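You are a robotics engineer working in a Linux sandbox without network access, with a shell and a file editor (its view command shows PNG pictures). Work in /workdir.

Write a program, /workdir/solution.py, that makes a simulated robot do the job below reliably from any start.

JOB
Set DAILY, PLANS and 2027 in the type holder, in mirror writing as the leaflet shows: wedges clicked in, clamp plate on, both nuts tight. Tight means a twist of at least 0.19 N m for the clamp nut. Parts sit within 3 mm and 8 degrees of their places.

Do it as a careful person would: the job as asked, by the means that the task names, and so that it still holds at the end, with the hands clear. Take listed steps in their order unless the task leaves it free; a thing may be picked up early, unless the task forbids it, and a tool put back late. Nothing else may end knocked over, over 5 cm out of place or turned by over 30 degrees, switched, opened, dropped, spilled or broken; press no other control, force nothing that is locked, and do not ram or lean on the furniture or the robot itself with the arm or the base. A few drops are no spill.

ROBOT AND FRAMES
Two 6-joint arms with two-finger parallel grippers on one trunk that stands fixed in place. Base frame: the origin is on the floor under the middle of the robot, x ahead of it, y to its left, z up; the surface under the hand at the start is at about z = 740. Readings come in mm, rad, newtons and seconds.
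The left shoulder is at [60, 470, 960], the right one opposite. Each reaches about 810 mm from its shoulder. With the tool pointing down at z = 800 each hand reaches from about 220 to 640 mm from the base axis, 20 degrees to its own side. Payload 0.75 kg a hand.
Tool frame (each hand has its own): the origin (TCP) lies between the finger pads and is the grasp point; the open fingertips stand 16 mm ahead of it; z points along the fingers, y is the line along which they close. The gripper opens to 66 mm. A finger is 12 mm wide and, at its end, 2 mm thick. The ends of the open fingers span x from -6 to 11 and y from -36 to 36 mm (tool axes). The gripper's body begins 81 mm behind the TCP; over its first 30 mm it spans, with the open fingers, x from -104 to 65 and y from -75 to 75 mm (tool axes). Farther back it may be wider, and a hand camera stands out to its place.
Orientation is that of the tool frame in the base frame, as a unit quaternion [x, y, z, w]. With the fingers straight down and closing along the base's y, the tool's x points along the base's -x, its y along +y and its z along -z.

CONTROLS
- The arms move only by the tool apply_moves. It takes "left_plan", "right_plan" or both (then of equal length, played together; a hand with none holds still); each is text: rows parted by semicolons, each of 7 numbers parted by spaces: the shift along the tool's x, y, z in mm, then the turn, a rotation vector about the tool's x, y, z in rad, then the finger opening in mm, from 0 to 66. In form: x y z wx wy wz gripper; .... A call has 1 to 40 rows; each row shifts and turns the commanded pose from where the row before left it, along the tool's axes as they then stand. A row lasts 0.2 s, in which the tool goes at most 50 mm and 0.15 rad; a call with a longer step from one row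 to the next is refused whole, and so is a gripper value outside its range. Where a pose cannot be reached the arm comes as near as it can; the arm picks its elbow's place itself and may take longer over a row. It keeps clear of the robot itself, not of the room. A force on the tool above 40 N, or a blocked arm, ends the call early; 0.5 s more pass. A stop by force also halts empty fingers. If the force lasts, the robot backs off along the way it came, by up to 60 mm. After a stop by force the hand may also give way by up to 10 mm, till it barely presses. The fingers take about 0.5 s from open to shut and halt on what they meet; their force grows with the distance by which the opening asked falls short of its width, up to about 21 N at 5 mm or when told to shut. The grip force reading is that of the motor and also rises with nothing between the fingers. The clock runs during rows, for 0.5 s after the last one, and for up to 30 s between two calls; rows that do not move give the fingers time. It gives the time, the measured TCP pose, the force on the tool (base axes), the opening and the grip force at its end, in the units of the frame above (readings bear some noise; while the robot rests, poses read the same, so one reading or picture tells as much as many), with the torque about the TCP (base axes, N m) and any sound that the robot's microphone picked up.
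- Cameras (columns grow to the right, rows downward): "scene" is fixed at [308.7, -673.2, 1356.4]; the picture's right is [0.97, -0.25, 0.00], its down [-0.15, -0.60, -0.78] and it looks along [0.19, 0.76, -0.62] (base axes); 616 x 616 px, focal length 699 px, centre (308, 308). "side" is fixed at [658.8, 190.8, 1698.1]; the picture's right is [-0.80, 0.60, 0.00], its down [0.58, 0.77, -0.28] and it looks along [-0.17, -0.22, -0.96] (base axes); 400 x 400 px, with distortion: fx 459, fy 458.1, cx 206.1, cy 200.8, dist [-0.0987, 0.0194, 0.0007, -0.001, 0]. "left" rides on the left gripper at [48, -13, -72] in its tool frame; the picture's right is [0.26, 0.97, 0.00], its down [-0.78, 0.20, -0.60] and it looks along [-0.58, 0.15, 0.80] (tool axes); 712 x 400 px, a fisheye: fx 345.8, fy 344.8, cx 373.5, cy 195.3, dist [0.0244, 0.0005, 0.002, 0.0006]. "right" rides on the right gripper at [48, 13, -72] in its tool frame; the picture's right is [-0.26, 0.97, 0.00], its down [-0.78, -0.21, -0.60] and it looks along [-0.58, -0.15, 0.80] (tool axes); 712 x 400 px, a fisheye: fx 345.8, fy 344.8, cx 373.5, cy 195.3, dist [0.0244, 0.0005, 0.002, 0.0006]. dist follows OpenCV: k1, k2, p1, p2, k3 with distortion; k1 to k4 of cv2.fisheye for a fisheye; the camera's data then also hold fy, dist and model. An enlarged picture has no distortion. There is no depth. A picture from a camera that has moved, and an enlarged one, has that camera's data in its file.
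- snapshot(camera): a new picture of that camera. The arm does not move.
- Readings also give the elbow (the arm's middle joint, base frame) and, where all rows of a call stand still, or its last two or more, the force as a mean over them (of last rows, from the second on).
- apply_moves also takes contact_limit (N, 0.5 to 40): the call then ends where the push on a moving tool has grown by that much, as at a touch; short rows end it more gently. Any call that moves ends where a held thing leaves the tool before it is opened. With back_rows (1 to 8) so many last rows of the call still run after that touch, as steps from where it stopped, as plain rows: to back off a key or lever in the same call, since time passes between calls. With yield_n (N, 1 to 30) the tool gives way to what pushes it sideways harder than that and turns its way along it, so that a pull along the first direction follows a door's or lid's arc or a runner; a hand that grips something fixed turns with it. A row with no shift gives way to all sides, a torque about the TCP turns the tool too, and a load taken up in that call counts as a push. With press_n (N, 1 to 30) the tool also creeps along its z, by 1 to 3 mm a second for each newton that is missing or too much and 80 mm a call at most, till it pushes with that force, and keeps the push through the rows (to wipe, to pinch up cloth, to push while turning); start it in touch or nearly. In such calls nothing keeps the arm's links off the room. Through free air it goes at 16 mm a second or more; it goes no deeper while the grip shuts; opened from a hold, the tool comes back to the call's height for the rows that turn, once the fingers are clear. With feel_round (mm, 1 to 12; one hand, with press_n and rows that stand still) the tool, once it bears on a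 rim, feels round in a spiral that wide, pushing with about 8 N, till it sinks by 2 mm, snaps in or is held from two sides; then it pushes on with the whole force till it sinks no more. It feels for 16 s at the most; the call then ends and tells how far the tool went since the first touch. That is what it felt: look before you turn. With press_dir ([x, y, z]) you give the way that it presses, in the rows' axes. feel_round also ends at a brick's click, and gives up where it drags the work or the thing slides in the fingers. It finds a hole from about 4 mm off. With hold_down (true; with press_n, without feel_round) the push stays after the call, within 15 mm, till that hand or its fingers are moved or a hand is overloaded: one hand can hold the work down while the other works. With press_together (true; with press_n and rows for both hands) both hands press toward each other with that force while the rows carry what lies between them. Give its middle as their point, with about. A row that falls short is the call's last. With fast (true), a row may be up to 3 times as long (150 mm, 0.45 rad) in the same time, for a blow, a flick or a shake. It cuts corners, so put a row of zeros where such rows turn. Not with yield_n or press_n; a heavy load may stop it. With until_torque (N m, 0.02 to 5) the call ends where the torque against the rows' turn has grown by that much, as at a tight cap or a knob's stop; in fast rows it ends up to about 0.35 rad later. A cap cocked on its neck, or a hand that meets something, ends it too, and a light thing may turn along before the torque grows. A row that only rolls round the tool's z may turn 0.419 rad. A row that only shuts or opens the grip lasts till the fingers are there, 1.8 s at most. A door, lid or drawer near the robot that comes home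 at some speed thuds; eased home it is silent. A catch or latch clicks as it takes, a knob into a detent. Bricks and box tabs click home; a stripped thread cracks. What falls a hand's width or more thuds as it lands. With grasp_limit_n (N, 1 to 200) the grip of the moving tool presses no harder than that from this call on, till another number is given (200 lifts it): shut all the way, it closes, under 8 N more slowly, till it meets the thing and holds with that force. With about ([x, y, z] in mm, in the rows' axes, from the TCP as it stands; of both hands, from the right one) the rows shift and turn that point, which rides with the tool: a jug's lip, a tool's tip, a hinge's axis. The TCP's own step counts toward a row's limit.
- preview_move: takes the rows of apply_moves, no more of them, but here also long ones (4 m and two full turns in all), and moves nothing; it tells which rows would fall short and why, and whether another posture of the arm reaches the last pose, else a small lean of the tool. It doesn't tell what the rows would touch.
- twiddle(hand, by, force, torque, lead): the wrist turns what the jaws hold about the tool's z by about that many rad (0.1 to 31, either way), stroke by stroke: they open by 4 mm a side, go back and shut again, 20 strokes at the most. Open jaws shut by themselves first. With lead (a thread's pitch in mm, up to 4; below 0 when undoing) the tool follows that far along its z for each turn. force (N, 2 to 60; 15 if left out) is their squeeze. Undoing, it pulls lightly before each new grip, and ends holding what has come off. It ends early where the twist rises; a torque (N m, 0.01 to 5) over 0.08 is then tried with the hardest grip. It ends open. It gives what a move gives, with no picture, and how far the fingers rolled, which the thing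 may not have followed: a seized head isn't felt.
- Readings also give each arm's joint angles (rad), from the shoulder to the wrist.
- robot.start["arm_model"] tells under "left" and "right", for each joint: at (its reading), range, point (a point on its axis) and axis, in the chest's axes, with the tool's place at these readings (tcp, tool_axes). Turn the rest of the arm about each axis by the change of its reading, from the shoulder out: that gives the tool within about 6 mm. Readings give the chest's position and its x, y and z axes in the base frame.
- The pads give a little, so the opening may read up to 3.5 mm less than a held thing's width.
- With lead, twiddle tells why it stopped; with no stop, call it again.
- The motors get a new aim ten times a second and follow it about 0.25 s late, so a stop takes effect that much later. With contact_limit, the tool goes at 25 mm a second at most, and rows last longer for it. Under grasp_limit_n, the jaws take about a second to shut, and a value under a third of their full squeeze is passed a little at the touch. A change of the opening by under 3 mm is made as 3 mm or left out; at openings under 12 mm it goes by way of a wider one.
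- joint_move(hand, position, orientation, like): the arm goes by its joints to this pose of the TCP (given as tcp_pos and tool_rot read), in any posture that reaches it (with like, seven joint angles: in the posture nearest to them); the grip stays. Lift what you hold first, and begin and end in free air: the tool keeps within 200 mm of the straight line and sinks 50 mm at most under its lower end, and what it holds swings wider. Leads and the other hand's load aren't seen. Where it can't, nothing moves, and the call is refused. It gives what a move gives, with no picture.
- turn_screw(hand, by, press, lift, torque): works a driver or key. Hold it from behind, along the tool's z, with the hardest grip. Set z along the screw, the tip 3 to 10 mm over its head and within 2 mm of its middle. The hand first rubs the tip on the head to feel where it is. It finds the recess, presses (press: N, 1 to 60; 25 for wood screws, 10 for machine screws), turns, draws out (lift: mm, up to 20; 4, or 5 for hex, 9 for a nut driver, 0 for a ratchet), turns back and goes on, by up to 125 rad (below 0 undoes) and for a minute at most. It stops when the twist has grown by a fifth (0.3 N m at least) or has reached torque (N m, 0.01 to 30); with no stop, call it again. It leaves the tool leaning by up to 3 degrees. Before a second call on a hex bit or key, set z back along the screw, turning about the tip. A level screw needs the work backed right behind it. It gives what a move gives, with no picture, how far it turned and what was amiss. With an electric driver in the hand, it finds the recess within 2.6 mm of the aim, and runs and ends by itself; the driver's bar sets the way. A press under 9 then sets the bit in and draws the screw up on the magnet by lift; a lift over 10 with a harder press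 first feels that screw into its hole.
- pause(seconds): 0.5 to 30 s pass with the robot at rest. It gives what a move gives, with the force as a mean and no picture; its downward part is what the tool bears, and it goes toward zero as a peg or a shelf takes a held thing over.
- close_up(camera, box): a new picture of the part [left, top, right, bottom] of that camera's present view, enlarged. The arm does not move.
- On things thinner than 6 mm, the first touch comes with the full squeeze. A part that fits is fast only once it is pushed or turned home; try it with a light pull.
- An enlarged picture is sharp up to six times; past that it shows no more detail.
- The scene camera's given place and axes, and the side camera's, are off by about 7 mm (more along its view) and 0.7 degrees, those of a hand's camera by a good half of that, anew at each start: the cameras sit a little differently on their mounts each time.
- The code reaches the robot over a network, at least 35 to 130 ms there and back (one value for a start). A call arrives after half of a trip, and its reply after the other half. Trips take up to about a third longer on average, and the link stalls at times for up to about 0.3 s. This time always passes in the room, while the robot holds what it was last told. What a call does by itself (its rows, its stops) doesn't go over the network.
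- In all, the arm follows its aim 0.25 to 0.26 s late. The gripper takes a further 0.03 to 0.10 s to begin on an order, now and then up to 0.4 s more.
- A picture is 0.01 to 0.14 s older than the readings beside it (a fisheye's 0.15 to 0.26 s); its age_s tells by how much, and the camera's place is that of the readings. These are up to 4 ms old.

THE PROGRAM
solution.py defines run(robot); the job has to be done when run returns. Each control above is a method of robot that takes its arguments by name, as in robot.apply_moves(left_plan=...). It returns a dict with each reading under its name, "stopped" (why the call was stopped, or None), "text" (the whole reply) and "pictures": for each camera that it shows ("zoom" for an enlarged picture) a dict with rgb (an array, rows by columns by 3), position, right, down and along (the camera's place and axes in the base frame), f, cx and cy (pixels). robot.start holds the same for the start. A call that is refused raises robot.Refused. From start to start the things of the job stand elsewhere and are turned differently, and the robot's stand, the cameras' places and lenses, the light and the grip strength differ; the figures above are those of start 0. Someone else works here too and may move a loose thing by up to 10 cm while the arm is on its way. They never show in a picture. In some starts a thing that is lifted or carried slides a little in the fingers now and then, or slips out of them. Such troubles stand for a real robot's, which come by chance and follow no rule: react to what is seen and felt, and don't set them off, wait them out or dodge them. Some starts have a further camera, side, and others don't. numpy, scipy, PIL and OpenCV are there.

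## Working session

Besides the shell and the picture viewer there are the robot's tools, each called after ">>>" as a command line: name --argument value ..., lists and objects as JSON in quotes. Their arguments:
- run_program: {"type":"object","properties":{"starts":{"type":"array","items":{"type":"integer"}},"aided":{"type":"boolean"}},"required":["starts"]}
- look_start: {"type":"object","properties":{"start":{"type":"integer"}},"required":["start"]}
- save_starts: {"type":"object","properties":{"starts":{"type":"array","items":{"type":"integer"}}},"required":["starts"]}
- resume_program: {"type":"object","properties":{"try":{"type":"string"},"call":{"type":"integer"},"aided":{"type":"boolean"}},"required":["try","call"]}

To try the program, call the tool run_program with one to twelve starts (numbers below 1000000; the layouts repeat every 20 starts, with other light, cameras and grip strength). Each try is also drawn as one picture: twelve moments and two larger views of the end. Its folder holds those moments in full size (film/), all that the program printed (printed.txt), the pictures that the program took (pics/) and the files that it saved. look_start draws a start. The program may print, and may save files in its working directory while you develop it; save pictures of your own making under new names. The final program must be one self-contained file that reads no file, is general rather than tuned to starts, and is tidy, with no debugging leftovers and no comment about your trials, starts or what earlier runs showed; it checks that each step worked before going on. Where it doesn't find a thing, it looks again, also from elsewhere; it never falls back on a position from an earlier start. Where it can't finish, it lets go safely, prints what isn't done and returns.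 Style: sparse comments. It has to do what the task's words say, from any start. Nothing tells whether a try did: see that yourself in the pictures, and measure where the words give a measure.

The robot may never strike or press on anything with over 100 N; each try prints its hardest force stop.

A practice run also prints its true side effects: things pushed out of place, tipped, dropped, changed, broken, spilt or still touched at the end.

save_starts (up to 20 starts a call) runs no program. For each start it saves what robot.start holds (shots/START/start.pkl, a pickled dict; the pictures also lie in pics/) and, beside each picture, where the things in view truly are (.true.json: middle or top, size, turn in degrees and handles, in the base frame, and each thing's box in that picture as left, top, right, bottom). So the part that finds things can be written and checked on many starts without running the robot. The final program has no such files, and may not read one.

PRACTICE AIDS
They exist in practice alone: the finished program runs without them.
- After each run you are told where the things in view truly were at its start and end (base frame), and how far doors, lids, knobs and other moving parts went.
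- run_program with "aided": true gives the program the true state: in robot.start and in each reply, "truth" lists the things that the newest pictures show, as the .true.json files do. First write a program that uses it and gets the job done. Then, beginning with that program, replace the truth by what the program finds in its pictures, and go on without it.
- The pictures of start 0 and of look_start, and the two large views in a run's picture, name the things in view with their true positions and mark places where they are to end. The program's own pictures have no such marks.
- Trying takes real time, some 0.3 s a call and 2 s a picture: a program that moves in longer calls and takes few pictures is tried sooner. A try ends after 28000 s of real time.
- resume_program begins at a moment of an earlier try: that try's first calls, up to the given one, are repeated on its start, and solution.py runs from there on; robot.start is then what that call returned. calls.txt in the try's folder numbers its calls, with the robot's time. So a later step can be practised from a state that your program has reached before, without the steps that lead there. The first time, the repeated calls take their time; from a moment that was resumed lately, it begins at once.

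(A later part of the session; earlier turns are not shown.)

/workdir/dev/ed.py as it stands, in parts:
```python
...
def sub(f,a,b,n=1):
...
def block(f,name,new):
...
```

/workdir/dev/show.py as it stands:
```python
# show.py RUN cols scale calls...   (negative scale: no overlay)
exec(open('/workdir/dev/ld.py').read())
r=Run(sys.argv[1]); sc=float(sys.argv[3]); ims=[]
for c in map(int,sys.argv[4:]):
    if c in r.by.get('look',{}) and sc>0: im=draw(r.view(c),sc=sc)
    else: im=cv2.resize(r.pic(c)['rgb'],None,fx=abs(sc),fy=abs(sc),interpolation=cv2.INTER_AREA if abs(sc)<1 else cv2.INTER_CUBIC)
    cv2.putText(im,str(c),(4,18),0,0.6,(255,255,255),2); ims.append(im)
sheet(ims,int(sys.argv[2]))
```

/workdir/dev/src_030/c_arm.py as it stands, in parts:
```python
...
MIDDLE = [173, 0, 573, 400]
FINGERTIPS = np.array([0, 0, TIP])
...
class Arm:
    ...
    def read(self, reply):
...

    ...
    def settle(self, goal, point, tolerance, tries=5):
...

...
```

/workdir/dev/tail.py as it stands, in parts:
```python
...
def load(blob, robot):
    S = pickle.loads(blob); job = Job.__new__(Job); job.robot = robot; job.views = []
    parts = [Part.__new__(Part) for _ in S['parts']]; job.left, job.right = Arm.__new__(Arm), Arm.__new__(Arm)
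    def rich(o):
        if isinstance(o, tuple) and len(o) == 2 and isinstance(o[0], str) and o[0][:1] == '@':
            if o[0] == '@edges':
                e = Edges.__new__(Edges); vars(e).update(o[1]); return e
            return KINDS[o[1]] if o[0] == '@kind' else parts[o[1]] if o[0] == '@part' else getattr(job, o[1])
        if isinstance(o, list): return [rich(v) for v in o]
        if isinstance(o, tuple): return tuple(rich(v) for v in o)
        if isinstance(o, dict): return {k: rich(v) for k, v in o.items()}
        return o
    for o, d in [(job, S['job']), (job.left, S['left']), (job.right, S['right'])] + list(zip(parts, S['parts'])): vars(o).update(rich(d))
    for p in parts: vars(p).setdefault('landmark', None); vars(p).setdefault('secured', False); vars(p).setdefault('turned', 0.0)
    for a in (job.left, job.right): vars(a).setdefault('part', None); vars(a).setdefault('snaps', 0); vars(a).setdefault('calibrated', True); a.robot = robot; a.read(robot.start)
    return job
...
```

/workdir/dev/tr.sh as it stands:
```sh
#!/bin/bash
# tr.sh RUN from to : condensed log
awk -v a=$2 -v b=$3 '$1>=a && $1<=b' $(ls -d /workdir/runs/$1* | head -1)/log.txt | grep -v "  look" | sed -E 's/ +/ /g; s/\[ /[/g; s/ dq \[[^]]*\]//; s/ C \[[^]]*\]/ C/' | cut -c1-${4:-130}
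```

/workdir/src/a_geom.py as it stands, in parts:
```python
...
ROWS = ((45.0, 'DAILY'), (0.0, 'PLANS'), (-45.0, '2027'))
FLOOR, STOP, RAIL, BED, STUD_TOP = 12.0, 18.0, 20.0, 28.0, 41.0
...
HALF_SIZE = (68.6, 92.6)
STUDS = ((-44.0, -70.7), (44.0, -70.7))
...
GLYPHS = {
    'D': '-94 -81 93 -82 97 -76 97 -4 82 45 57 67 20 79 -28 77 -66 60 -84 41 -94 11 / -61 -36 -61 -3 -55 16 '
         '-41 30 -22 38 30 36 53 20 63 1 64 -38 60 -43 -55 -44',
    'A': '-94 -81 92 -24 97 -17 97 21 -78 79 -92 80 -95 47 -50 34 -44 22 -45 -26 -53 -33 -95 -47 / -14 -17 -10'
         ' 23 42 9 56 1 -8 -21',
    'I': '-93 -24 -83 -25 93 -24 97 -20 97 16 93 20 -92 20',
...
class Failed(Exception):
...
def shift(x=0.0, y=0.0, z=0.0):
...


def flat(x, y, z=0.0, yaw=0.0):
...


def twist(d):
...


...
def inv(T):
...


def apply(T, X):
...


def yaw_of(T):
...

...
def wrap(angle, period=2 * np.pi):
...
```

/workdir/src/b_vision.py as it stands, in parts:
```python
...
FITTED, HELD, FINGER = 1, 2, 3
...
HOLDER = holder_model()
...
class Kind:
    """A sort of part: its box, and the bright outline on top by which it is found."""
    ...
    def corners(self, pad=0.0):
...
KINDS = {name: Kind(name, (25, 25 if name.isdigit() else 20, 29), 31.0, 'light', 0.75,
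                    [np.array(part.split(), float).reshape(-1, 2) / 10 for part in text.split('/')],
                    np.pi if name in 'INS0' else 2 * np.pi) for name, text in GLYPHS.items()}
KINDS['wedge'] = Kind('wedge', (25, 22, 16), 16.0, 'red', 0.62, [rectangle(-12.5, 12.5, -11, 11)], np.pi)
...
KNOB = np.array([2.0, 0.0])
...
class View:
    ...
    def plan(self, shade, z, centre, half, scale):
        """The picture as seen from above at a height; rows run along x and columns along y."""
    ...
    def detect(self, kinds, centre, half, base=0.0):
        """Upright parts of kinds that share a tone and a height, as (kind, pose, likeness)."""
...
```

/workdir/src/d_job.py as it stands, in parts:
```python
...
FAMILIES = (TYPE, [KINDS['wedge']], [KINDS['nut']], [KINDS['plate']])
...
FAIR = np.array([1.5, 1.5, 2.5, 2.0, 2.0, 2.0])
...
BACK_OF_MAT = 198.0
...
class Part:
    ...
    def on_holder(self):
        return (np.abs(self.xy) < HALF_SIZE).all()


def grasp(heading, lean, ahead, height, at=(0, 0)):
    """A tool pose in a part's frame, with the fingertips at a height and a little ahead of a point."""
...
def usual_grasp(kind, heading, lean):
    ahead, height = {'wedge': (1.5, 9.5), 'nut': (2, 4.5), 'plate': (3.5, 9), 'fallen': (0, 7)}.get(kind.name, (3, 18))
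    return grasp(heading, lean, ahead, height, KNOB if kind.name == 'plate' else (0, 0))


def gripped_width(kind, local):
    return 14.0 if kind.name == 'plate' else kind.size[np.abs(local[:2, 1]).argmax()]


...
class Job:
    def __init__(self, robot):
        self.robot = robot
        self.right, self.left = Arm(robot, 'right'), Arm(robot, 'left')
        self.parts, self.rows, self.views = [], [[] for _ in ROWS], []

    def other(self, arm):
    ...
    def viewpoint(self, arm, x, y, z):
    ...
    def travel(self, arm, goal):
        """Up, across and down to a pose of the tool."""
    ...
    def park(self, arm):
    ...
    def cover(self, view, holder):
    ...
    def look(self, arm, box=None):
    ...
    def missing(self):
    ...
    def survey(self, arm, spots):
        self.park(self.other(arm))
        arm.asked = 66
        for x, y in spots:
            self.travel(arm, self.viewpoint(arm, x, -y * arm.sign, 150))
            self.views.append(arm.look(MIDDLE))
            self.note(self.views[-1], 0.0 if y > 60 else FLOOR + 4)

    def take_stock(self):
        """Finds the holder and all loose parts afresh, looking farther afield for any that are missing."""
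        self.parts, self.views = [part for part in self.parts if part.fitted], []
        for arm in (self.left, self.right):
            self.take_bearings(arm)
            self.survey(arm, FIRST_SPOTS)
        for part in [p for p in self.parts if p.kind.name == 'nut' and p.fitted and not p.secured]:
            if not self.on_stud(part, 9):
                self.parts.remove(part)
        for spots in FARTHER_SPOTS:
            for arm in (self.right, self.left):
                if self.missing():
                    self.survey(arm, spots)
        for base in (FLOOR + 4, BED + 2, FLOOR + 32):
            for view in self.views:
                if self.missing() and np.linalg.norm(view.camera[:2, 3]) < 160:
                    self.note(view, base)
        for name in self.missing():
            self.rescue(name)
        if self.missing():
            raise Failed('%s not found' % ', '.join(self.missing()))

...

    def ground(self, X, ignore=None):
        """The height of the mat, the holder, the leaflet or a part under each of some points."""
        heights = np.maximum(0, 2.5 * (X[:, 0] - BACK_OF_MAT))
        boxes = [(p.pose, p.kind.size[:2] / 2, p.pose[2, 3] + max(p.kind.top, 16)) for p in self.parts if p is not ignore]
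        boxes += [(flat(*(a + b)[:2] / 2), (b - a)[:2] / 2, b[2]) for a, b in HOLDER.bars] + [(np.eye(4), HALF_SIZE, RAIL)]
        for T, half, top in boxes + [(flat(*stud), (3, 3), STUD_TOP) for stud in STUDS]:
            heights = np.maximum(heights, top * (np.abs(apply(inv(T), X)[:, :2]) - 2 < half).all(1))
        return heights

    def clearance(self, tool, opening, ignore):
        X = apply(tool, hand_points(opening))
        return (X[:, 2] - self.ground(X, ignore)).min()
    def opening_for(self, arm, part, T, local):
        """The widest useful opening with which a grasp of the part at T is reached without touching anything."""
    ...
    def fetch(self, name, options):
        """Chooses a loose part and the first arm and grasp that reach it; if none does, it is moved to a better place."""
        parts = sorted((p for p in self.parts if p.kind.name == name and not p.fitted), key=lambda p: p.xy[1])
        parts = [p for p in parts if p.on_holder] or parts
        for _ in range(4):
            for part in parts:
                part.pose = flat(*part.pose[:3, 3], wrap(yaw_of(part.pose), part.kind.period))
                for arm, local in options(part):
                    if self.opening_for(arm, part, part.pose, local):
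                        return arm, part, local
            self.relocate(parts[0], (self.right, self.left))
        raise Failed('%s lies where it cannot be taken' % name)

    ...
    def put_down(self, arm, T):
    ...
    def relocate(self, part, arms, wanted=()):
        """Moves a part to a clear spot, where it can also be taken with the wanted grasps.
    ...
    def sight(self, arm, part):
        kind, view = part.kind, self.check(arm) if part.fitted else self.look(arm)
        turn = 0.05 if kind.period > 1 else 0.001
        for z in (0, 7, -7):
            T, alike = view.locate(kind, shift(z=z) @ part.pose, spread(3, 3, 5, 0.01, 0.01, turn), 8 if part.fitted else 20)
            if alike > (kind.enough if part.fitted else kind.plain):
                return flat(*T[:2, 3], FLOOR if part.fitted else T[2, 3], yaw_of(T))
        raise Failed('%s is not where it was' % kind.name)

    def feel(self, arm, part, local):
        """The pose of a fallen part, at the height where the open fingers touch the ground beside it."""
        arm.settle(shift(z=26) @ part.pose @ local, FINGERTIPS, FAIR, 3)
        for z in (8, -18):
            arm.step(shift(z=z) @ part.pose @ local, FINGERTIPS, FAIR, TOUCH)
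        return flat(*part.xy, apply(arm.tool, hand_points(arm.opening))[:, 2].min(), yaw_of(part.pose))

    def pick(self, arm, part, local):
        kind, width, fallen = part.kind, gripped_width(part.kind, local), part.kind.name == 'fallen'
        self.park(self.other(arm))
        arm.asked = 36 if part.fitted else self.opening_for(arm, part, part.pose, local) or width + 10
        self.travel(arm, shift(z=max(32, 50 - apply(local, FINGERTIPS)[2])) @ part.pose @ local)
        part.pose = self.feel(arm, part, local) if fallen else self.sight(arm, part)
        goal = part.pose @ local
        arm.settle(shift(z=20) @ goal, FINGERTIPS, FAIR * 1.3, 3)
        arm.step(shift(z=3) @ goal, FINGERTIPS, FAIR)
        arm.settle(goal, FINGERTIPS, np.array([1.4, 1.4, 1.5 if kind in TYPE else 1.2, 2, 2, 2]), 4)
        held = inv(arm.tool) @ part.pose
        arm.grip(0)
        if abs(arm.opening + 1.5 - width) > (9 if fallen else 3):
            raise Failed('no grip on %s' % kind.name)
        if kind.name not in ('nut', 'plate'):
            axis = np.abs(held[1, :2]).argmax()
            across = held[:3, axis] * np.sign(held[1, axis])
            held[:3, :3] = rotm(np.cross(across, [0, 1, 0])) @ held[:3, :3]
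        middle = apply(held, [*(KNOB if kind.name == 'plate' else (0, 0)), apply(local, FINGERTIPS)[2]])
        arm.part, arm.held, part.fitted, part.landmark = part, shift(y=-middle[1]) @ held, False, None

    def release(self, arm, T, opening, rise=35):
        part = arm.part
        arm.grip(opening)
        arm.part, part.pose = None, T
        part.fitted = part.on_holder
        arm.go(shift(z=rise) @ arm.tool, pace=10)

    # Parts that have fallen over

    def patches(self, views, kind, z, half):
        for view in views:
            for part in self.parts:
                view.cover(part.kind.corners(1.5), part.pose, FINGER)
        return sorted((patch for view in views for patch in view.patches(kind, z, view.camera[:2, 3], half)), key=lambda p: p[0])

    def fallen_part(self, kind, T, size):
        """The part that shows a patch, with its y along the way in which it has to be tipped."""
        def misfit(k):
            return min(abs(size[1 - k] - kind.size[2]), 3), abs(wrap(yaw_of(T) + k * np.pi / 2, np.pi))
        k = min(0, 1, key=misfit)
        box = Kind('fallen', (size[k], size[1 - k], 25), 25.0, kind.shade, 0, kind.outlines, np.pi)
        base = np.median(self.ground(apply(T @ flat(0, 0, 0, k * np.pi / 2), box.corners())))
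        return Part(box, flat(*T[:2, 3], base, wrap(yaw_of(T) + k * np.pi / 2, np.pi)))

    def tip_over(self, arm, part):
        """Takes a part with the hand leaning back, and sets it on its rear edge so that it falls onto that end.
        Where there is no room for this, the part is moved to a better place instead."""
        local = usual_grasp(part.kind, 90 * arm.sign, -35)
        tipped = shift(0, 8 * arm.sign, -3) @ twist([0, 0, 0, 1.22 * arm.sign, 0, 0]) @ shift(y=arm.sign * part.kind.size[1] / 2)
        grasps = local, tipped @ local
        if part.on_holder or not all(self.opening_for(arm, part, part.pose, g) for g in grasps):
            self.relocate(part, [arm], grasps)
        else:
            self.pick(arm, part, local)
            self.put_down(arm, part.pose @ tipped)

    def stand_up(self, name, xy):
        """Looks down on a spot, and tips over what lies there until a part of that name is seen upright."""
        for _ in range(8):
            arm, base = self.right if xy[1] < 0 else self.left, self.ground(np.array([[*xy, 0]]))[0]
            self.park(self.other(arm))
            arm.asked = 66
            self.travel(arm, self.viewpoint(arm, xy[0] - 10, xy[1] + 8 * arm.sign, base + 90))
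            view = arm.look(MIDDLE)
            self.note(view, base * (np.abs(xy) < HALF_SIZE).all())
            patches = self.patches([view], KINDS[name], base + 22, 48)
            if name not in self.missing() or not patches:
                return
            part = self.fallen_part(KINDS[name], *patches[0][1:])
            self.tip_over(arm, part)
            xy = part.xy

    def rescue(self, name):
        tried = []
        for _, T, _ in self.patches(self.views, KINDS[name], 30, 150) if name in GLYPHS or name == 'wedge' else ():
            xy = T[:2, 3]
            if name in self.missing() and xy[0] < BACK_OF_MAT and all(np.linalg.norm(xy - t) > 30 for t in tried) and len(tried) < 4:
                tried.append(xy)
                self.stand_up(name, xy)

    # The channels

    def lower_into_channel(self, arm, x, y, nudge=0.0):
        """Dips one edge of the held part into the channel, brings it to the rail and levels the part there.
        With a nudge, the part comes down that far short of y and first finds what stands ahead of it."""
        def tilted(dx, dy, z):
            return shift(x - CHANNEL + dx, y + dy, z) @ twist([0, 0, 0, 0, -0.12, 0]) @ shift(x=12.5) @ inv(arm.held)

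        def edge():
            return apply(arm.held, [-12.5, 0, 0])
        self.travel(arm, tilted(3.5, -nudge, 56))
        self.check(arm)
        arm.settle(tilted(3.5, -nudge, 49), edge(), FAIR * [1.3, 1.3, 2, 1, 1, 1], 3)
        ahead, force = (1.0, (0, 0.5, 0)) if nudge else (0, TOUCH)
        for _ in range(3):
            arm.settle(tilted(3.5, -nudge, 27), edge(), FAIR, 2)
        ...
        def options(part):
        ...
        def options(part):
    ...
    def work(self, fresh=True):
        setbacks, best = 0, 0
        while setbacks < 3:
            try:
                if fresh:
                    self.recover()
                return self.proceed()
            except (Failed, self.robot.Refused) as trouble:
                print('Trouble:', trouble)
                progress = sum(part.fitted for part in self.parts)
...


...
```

```bash
cd /workdir && cat > /tmp/ed4.py <<'E'
exec(open('dev/ed.py').read())
sub(V,"name in 'INS0'","name in 'IN0'")
block(V,'patches','''
    def patches(self, kind, base, centre, half):
        """Rectangles of a kind's colour, such as it shows when it has fallen over, as (misfit, pose, size)."""
        shade, gain = ('brass', 1) if kind.name in GLYPHS else (kind.shade, 0.5)
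        image, seen, X = self.plan(shade, base + 22, centre, half, 2.0)
        image = cv2.morphologyEx(gain * image * seen, cv2.MORPH_OPEN, cv2.getStructuringElement(cv2.MORPH_ELLIPSE, (17, 17)))
        faces, found = np.sort(kind.size[[[0, 1], [0, 2], [1, 2]]]), []
        for level in (30, 50, 75, 100):
            for contour in cv2.findContours((image.T > level).astype(np.uint8), cv2.RETR_EXTERNAL, cv2.CHAIN_APPROX_NONE)[0]:
                middle, size, angle = map(np.array, cv2.minAreaRect(contour))
                hollow = 1 - cv2.contourArea(contour) / (size.prod() + 1)
                misfit = np.abs(np.sort(size) / 2 - faces).sum(1).min() + 40 * hollow
                found.append((misfit, flat(*X[0, 0, :2] + middle / 2, base, np.radians(angle)), size / 2))
        return [patch for patch in found if patch[0] < 18]
''')
sub(J,"        return (np.abs(self.xy) < HALF_SIZE).all()","        return (np.abs(self.xy) - 14 < HALF_SIZE).all()")
sub(J,"""    ahead, height = {'wedge': (1.5, 9.5), 'nut': (2, 4.5), 'plate': (3.5, 9), 'fallen': (0, 7)}.get(kind.name, (3, 18))
    return grasp(heading, lean, ahead, height, KNOB if kind.name == 'plate' else (0, 0))
""","""    holds = {'wedge': (1.5, 9.5), 'nut': (2, 4.5), 'plate': (3.5, 9, KNOB), 'stray': (0, 1.5 + lean / 10)}
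    return grasp(heading, lean, *holds.get(kind.name, (3, 18)))
""")
sub(J,"return 14.0 if kind.name == 'plate' else","return 14.0 if kind.size.max() > 100 else")
sub(J,"        self.parts, self.rows, self.views = [], [[] for _ in ROWS], []","        self.parts, self.rows, self.views, self.doubtful = [], [[] for _ in ROWS], [], []")
block(J,'note','''
    def note(self, view):
        """Lists the loose parts that stand upright on the mat in a view, save where a part could not be taken."""
        for family in FAMILIES:
            for kind, T, _ in view.detect(family, view.camera[:2, 3], 150):
                part = Part(kind, flat(*T[:2, 3], 0, yaw_of(T)))
                if not part.on_holder and T[0, 3] < BACK_OF_MAT and all(np.linalg.norm(xy - part.xy) > 20 for xy in self.doubtful):
                    self.parts = [p for p in self.parts if np.linalg.norm(p.xy - part.xy) > 15] + [part]
''')
sub(J,"self.note(self.views[-1], 0.0 if y > 60 else FLOOR + 4)","self.note(self.views[-1])")
sub(J,"""        for base in (FLOOR + 4, BED + 2, FLOOR + 32):
            for view in self.views:
                if self.missing() and np.linalg.norm(view.camera[:2, 3]) < 160:
                    self.note(view, base)
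        for name in self.missing():
            self.rescue(name)
""","""        for name in self.missing():
            self.rescue(KINDS[name])
        self.doubtful = []
""")
block(J,'ground','''
    def ground(self, X, ignore=None):
        """The height of the mat, the holder, the leaflet or a part under each of some points."""
        heights, parts = np.maximum(0, 2.5 * (X[:, 0] - BACK_OF_MAT)), [p for p in self.parts if p is not ignore]
        boxes = [(p.pose, p.kind.size[:2] / 2, p.kind.top) for p in parts]
        boxes += [(p.pose @ shift(*KNOB), (7, 7), 16) for p in parts if p.kind.name == 'plate']
        boxes += [(flat(*(a + b)[:2] / 2), (b - a)[:2] / 2, b[2]) for a, b in HOLDER.bars] + [(np.eye(4), HALF_SIZE, RAIL)]
        for T, half, top in boxes + [(flat(*stud), (3, 3), STUD_TOP) for stud in STUDS]:
            heights = np.maximum(heights, (T[2, 3] + top) * (np.abs(apply(inv(T), X)[:, :2]) - 2 < half).all(1))
        return heights
''')
sub(J,"        parts = [p for p in parts if p.on_holder] or parts\n","")
sub(J,"self.relocate(parts[0], (self.right, self.left))","self.relocate(parts[0], dict(options(parts[0])))")
sub(J,"""        raise Failed('%s is not where it was' % kind.name)
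""","""        self.doubtful.append(part.xy)
        raise Failed('%s is not where it was' % kind.name)
""")
sub(J,'''"""The pose of a fallen part, at''','''"""The pose of a stray part, at''')
sub(J,"for z in (8, -18):","for z in (10, -14):")
sub(J,"arm.settle(shift(z=26) @ part.pose @ local, FINGERTIPS, FAIR, 3)","arm.settle(shift(z=30) @ part.pose @ local, FINGERTIPS, FAIR, 3)")
sub(J,"kind, width, fallen = part.kind, gripped_width(part.kind, local), part.kind.name == 'fallen'","kind, width, stray = part.kind, gripped_width(part.kind, local), part.kind.name == 'stray'")
sub(J,"self.feel(arm, part, local) if fallen else","self.feel(arm, part, local) if stray else")
sub(J,"""(9 if fallen else 3):
""","""(9 if stray else 3):
            self.doubtful.append(part.xy)
""")
s=open(J).read(); a=s.index("    # Parts that have fallen over"); b=s.index("    # The channels")
s=s[:a]+'''    # Parts that have fallen

    def strays(self, view, kind, base):
        """Unlisted things that may be of a kind, as (misfit, pose, size); those seen upright have no misfit."""
        for part in self.parts:
            if part.kind.shade == kind.shade:
                view.cover(part.kind.corners(1.5), part.pose, FINGER)
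        where = view.camera[:2, 3], 150
        found = [(0, T, kind.size[:2]) for _, T, _ in view.detect([kind], *where, base)]
        found += view.patches(kind, base, *where) if kind.name not in ('nut', 'plate') else []
        return [stray for stray in found if stray[1][0, 3] < BACK_OF_MAT]

    def inspect(self, arm, kind, xy):
        """Looks down on a spot, and aslant if that shows too little. Returns the stray part there, if any, and whether
        it is upright; its y is the way along which it would have to be tipped."""
        base, found = self.ground(np.array([[*xy, 0]]))[0], []
        self.park(self.other(arm))
        arm.asked = 66
        for x, y in ((-10, 8), (-50, 0), (-10, -40), (25, 25)):
            self.travel(arm, self.viewpoint(arm, xy[0] + x, xy[1] + y * arm.sign, base + 95))
            view = arm.look(MIDDLE)
            self.note(view)
            if kind.name not in self.missing():
                return None, True
            found += [stray for stray in self.strays(view, kind, base) if np.linalg.norm(stray[1][:2, 3] - xy) < 35]
            if any(stray[0] < 8 for stray in found):
                break
        if not found:
            return None, False
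        misfit, T, size = min(found, key=lambda stray: stray[0])
        yaws = wrap(yaw_of(T) + np.array([0, np.pi / 2]), np.pi)
        k = min(0, 1, key=lambda k: (min(abs(size[1 - k] - kind.size[2]), 3), abs(yaws[k])))
        box, T = Kind('stray', (size[k], size[1 - k], 25), 25.0, kind.shade, 0, kind.outlines, np.pi), flat(*T[:2, 3], 0, yaws[k])
        return Part(box, shift(z=np.median(self.ground(apply(T, box.corners())))) @ T), misfit == 0

    def stand_up(self, kind, xy):
        """Moves a stray part to a clear place. There the hand takes it leaning back and sets it on its rear edge,
        so that it falls onto that end, until it is seen upright."""
        arm = self.left if kind.name == 'plate' or kind.name in GLYPHS and xy[1] > 0 else self.right
        for _ in range(8):
            part, upright = self.inspect(arm, kind, xy)
            if part is None:
                return
            local = grasp(90 * arm.sign, -35, 0, 7)
            tipped = shift(0, 8 * arm.sign, -3) @ twist([0, 0, 0, 1.22 * arm.sign, 0, 0]) @ shift(y=arm.sign * part.kind.size[1] / 2)
            grasps = () if upright else (local, tipped @ local)
            if upright or part.on_holder or not all(self.opening_for(arm, part, part.pose, g) for g in grasps):
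                self.relocate(part, [arm], grasps)
            else:
                self.pick(arm, part, local)
                self.put_down(arm, part.pose @ tipped)
            xy, self.doubtful = part.xy, []

    def rescue(self, kind):
        found, tried = [stray for view in self.views for base in (0, 16, 32) for stray in self.strays(view, kind, base)], []
        for xy in (stray[1][:2, 3] for stray in sorted(found, key=lambda stray: stray[0])):
            if kind.name in self.missing() and len(tried) < 5 and all(np.linalg.norm(xy - other) > 30 for other in tried):
                tried.append(xy)
                self.stand_up(kind, xy)

'''+s[b:]
open(J,'w').write(s)
sub(J,"while setbacks < 3:","while setbacks < 4:")
E
python3 /tmp/ed4.py; sed -i "s/job.views = \[\]/job.views = []; job.doubtful = []/" dev/tail.py; echo " strays" >> dev/quiet.txt; grep -n "def fetch" -A14 src/d_job.py; grep -n "def free_place" -A15 src/d_job.py
```

```text
216:    def fetch(self, name, options):
217-        """Chooses a loose part and the first arm and grasp that reach it; if none does, it is moved to a better place."""
218-        parts = sorted((p for p in self.parts if p.kind.name == name and not p.fitted), key=lambda p: p.xy[1])
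219-        for _ in range(4):
220-            for part in parts:
221-                part.pose = flat(*part.pose[:3, 3], wrap(yaw_of(part.pose), part.kind.period))
222-                for arm, local in options(part):
223-                    if self.opening_for(arm, part, part.pose, local):
224-                        return arm, part, local
225-            self.relocate(parts[0], dict(options(parts[0])))
226-        raise Failed('%s lies where it cannot be taken' % name)
227-
228-    def free_place(self, arm, part, grasps):
229-        """A clear spot on the mat for the part that allows the grasps, as nearly square to the holder as may be."""
230-        spots = [(x, -y * arm.sign) for x in range(-45, 125, 15) for y in range(145, 335, 15)]
228:    def free_place(self, arm, part, grasps):
229-        """A clear spot on the mat for the part that allows the grasps, as nearly square to the holder as may be."""
230-        spots = [(x, -y * arm.sign) for x in range(-45, 125, 15) for y in range(145, 335, 15)]
231-        spots.sort(key=lambda xy: np.linalg.norm(np.subtract(xy, [0, -220 * arm.sign])))
232-        reach = np.linalg.norm(part.kind.size[:2]) / 2
233-        for gap in (20, 10):
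234-            clear = [xy for xy in spots if all(
235-                np.linalg.norm(np.maximum(np.abs(apply(inv(p.pose), [*xy, 0])[:2]) - p.kind.size[:2] / 2, 0)) > reach + gap
236-                for p in self.parts if p is not part) and abs(xy[1]) > HALF_SIZE[1] + reach + gap]
237-            for yaw in np.radians(sorted(range(-180, 180, 30), key=abs)):
238-                for T in (flat(*xy, 0, yaw) for xy in clear[::max(1, len(clear) // 12)]):
239-                    if all(self.opening_for(arm, part, T, local) for local in grasps):
240-                        return T
241-
242-    def put_down(self, arm, T):
243-        if T is None:
```

```bash
cd /workdir && python3 dev/show.py 030_start1000 1 1.2 794 && bash dev/tr.sh 030_start1000 786 797 140; echo; bash dev/tr.sh 030_start1007 88 141 125
```

```text
 786 mv r 3 tip [42.0 -71.7 33.8] err [-1.5 -1.3 -3.4]
 787 mv r 3 tip [45.2 -69.4 38.2] err [1.5 0.8 1.0]
 788 grip r 0 21.10 33.40 [45.7 -70.8 38.0]
 789 >> apply_moves stopped in row 3 (right hand): the torque grew by the amount asked; the commanded pose is now the measured one stopped i
 789 roll 2.40 q -2.41 lead -5 tip [45.9 -71.3 38.3] M -0.22 21.30
 791 mv r 6 tip [44.2 -73.0 58.9] err [-0.8 -1.0 -3.4]
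 792 lift tip [44.4 -72.6 58.7]
 792 == twist_nut nut -2.41
 793 roll 2.30 q -0.13 lead 7 tip [44.0 -73.6 57.2] M 0.04 34.30
 794 reg r False 32 0.14 d [0.0 0.0 0.0] [0.0 0.0 0.0]
 794 PRINT Trouble: the holder is not where it was
 795 == recover
 796 mv r 4 tip [42.8 -73.5 79.8] err [-0.1 -0.1 3.7]

 88 grip r 34 34.20 0.10 [40.7 12.7 27.7]
 89 mv r 6 tip [41.8 13.9 64.8] err [1.1 1.2 2.1]
 89 == set_type 0 A
 89 == close_row 0
 89 == pick left I
 90 mv r 20 tip [-69.4 -288.4 140.8] err [0.6 1.6 0.8]
 92 mv l 20 tip [43.4 0.2 57.3] err [-1.6 1.0 -4.7]
 93 reg l True 418 0.67 d [1.2 0.2 -0.8] [0.1 0.9 -0.2]
 93 fit I [44.2 3.7 14.6] [-0.0 0.0 -0.7] moved [-0.1 0.1 2.6] 0.83
 94 mv l 3 tip [46.0 0.2 53.2] err [1.6 -0.7 3.2]
 95 mv l 3 tip [46.0 -0.3 36.1] err [1.6 -1.0 3.2]
 96 mv l 3 tip [43.0 1.8 26.2] err [-1.6 1.1 -3.7]
 97 mv l 3 tip [45.6 2.6 29.6] err [1.2 2.1 -0.0]
 98 mv l 3 tip [43.3 2.2 29.9] err [-1.5 1.2 -0.9]
 99 mv l 3 tip [43.4 1.3 31.3] err [-0.9 0.2 0.7]
 100 grip l 0 24.60 30.10 [44.3 1.1 31.3]
 100 == slide left 0
 101 mv l 8 tip [43.6 13.7 31.8] err [-1.4 -1.2 1.5] C part [43.9 16.3 12.5]
 102 mv l 4 tip [43.6 26.1 31.5] err [-1.6 -1.8 1.2] C part [43.7 28.6 12.2]
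 103 mv l 3 tip [43.7 29.0 31.5] err [-0.8 0.1 2.0] C part [44.0 32.0 12.3]
 104 reg l True 331 0.61 d [0.7 -0.4 -0.1] [-0.1 0.4 -0.1]
 104 fit I [44.0 31.5 12.4] [1.5 -0.4 0.1] moved [0.2 0.1 0.2] 0.96
 104 == release left 34
 105 grip l 34 34.70 0.70 [50.0 37.0 30.4]
 106 mv l 6 tip [48.7 37.2 64.5] err [-1.3 0.2 -0.9]
 106 == pick left A
 107 mv l 15 tip [18.4 149.0 51.5] err [-0.9 -0.3 1.5]
 108 fit A [18.7 148.7 1.1] [0.0 0.0 0.3] moved [0.1 -0.1 1.1] 0.99
 109 mv l 3 tip [19.6 145.5 40.7] err [0.9 -0.4 1.6]
 110 mv l 3 tip [18.0 146.6 19.7] err [-0.6 0.7 -2.4]
 111 grip l 0 24.40 29.80 [18.2 146.6 19.2]
 111 == lower_into_channel left 45.00 2.51
 112 mv l 14 tip [43.4 2.4 72.1] err [-2.1 2.0 -3.8]
 113 reg l True 433 0.85 d [-0.1 -0.2 -0.3] [0.2 0.0 -0.1]
 113 fit A [44.8 4.0 53.7] [0.6 -6.2 -0.2] moved [0.3 0.1 0.3] 0.98
 114 mv l 3 tip [45.6 1.7 69.8] err [-0.6 0.1 0.6]
 115 mv l 3 tip [47.8 -3.8 61.8] err [1.8 -4.5 15.1]
 116 mv l 3 tip [48.5 -5.2 61.6] err [2.3 -5.7 15.1]
 116 settled 5.88
 117 reg l True 413 0.84 d [-0.4 0.2 -0.0] [0.1 0.1 -0.0]
 117 fit A [50.1 -3.7 43.6] [-0.9 -7.5 0.0] moved [-0.0 0.0 0.2] 0.98
 118 mv l 3 tip [48.5 -9.8 61.1] err [2.3 -10.1 18.3]
 119 mv l 4 tip [48.3 -11.2 60.6] err [2.2 -11.4 17.5]
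 120 mv l 3 tip [48.1 -11.8 60.0] err [1.7 -12.4 17.2]
 121 mv l 3 tip [48.3 -12.0 59.6] err [1.5 -12.7 16.9]
 121 settled 9.90
 122 mv l 3 tip [47.7 -13.3 59.1] err [1.3 -14.4 23.5] C part [49.5 -12.0 41.0]
 123 mv l 8 tip [47.5 -5.1 61.6] err [6.3 -5.7 25.9] C part [50.1 -3.9 43.6]
 124 mv l 8 tip [48.3 -15.1 56.8] err [4.3 -15.7 26.7] C part [48.7 -13.9 38.7]
 125 mv l 3 tip [48.2 -9.2 60.1] err [-0.0 5.9 -4.8] C part [48.5 -7.7 41.9]
 126 mv l 8 tip [45.3 -1.8 48.0] err [-0.9 -3.0 1.5]
 127 mv l 3 tip [44.6 1.0 46.0] err [-1.9 0.2 -0.3]
 128 reg l True 395 0.77 d [0.6 -0.3 0.1] [-0.0 0.0 0.1]
 128 fit A [46.9 2.1 28.3] [-0.3 -6.1 0.1] moved [0.0 -0.0 0.2] 0.98
 129 mv l 3 tip [44.5 1.8 40.3] err [-1.5 0.1 -2.7]
 130 mv l 3 tip [46.0 2.3 41.9] err [0.2 1.1 -0.9]
 131 mv l 3 tip [47.1 -2.0 39.4] err [1.8 -3.2 3.5] C part [49.1 -0.7 21.6]
 132 mv l 3 tip [42.5 -0.2 38.6] err [0.9 -1.0 3.4] C part [44.2 1.3 20.7]
 133 mv l 8 tip [44.0 -3.0 36.8] err [0.2 -3.8 6.8] C part [44.0 -1.4 18.9]
 134 mv l 3 tip [45.0 2.2 39.2] err [1.0 5.1 -5.5] C part [44.8 4.1 21.4]
 135 mv l 8 tip [44.5 1.5 44.9] err [-1.3 0.6 -1.4]
 136 reg l True 387 0.75 d [-0.1 0.2 -0.2] [-0.0 0.0 -0.0]
 136 fit A [46.3 3.4 27.0] [0.5 -6.8 0.2] moved [-0.0 0.0 0.1] 0.98
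 137 mv l 3 tip [45.8 1.4 42.8] err [0.3 0.5 -1.0]
 138 mv l 3 tip [43.3 -0.5 32.9] err [-1.8 -0.9 -3.1] C part [45.4 1.6 15.3]
 139 mv l 4 tip [42.7 1.7 34.8] err [1.1 0.9 -0.1] C part [44.5 3.4 17.1]
 140 mv l 8 tip [45.0 0.3 34.3] err [1.2 -0.4 4.5] C part [45.1 2.1 16.6]
 141 mv l 3 tip [45.0 2.5 42.1] err [0.3 2.8 -0.1] C part [45.1 4.5 24.3]
 141 PRINT Trouble: A did not go into its channel
```

View /tmp/m.png

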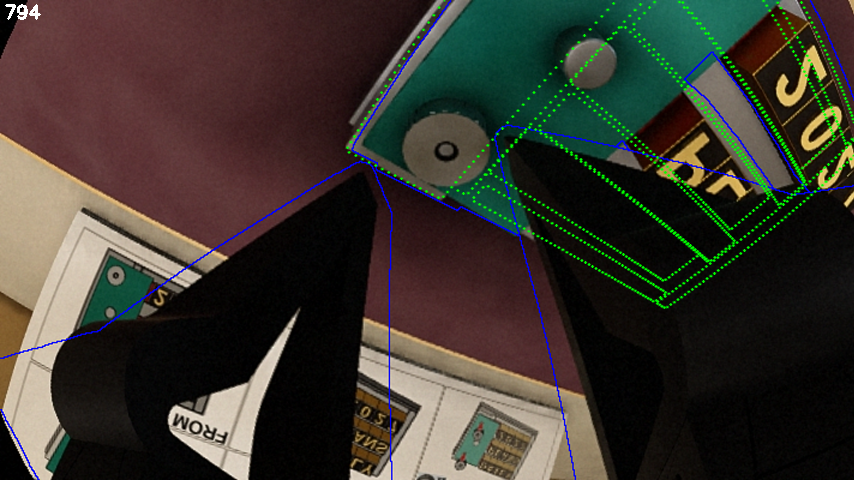

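```bash
cd /workdir && python3 dev/show.py 030_start1007 2 -1.0 104 113 117 128 136 $(grep -E "  look" runs/030_start1007/log.txt | awk '$1>141' | head -1 | awk '{print $1}'); grep -h -B1 -A0 "reg r" runs/030_*/log.txt >/dev/null; for d in runs/030_*; do awk '/== twist_nut/{f=1} /== on_stud/{f=0} f && /reg r/{printf "%s/%s ", $5, $6}' $d/log.txt; echo; done
```

```text
177/0.55 190/0.61 32/0.14 516/0.84 159/0.75 199/0.75 
180/0.56 154/0.60 123/0.55 150/0.68 
177/0.58 185/0.66 122/0.81 146/0.74 
141/0.50 133/0.55 126/0.72 193/0.71 
182/0.52 201/0.58 134/0.65 190/0.71 
173/0.57 183/0.59 118/0.72 99/0.68 

169/0.47 196/0.55 108/0.61 139/0.64 
177/0.52 199/0.58 210/0.65 263/0.60 
202/0.61 205/0.67 159/0.70 188/0.77 

191/0.59 172/0.62 141/0.63 151/0.69 
```

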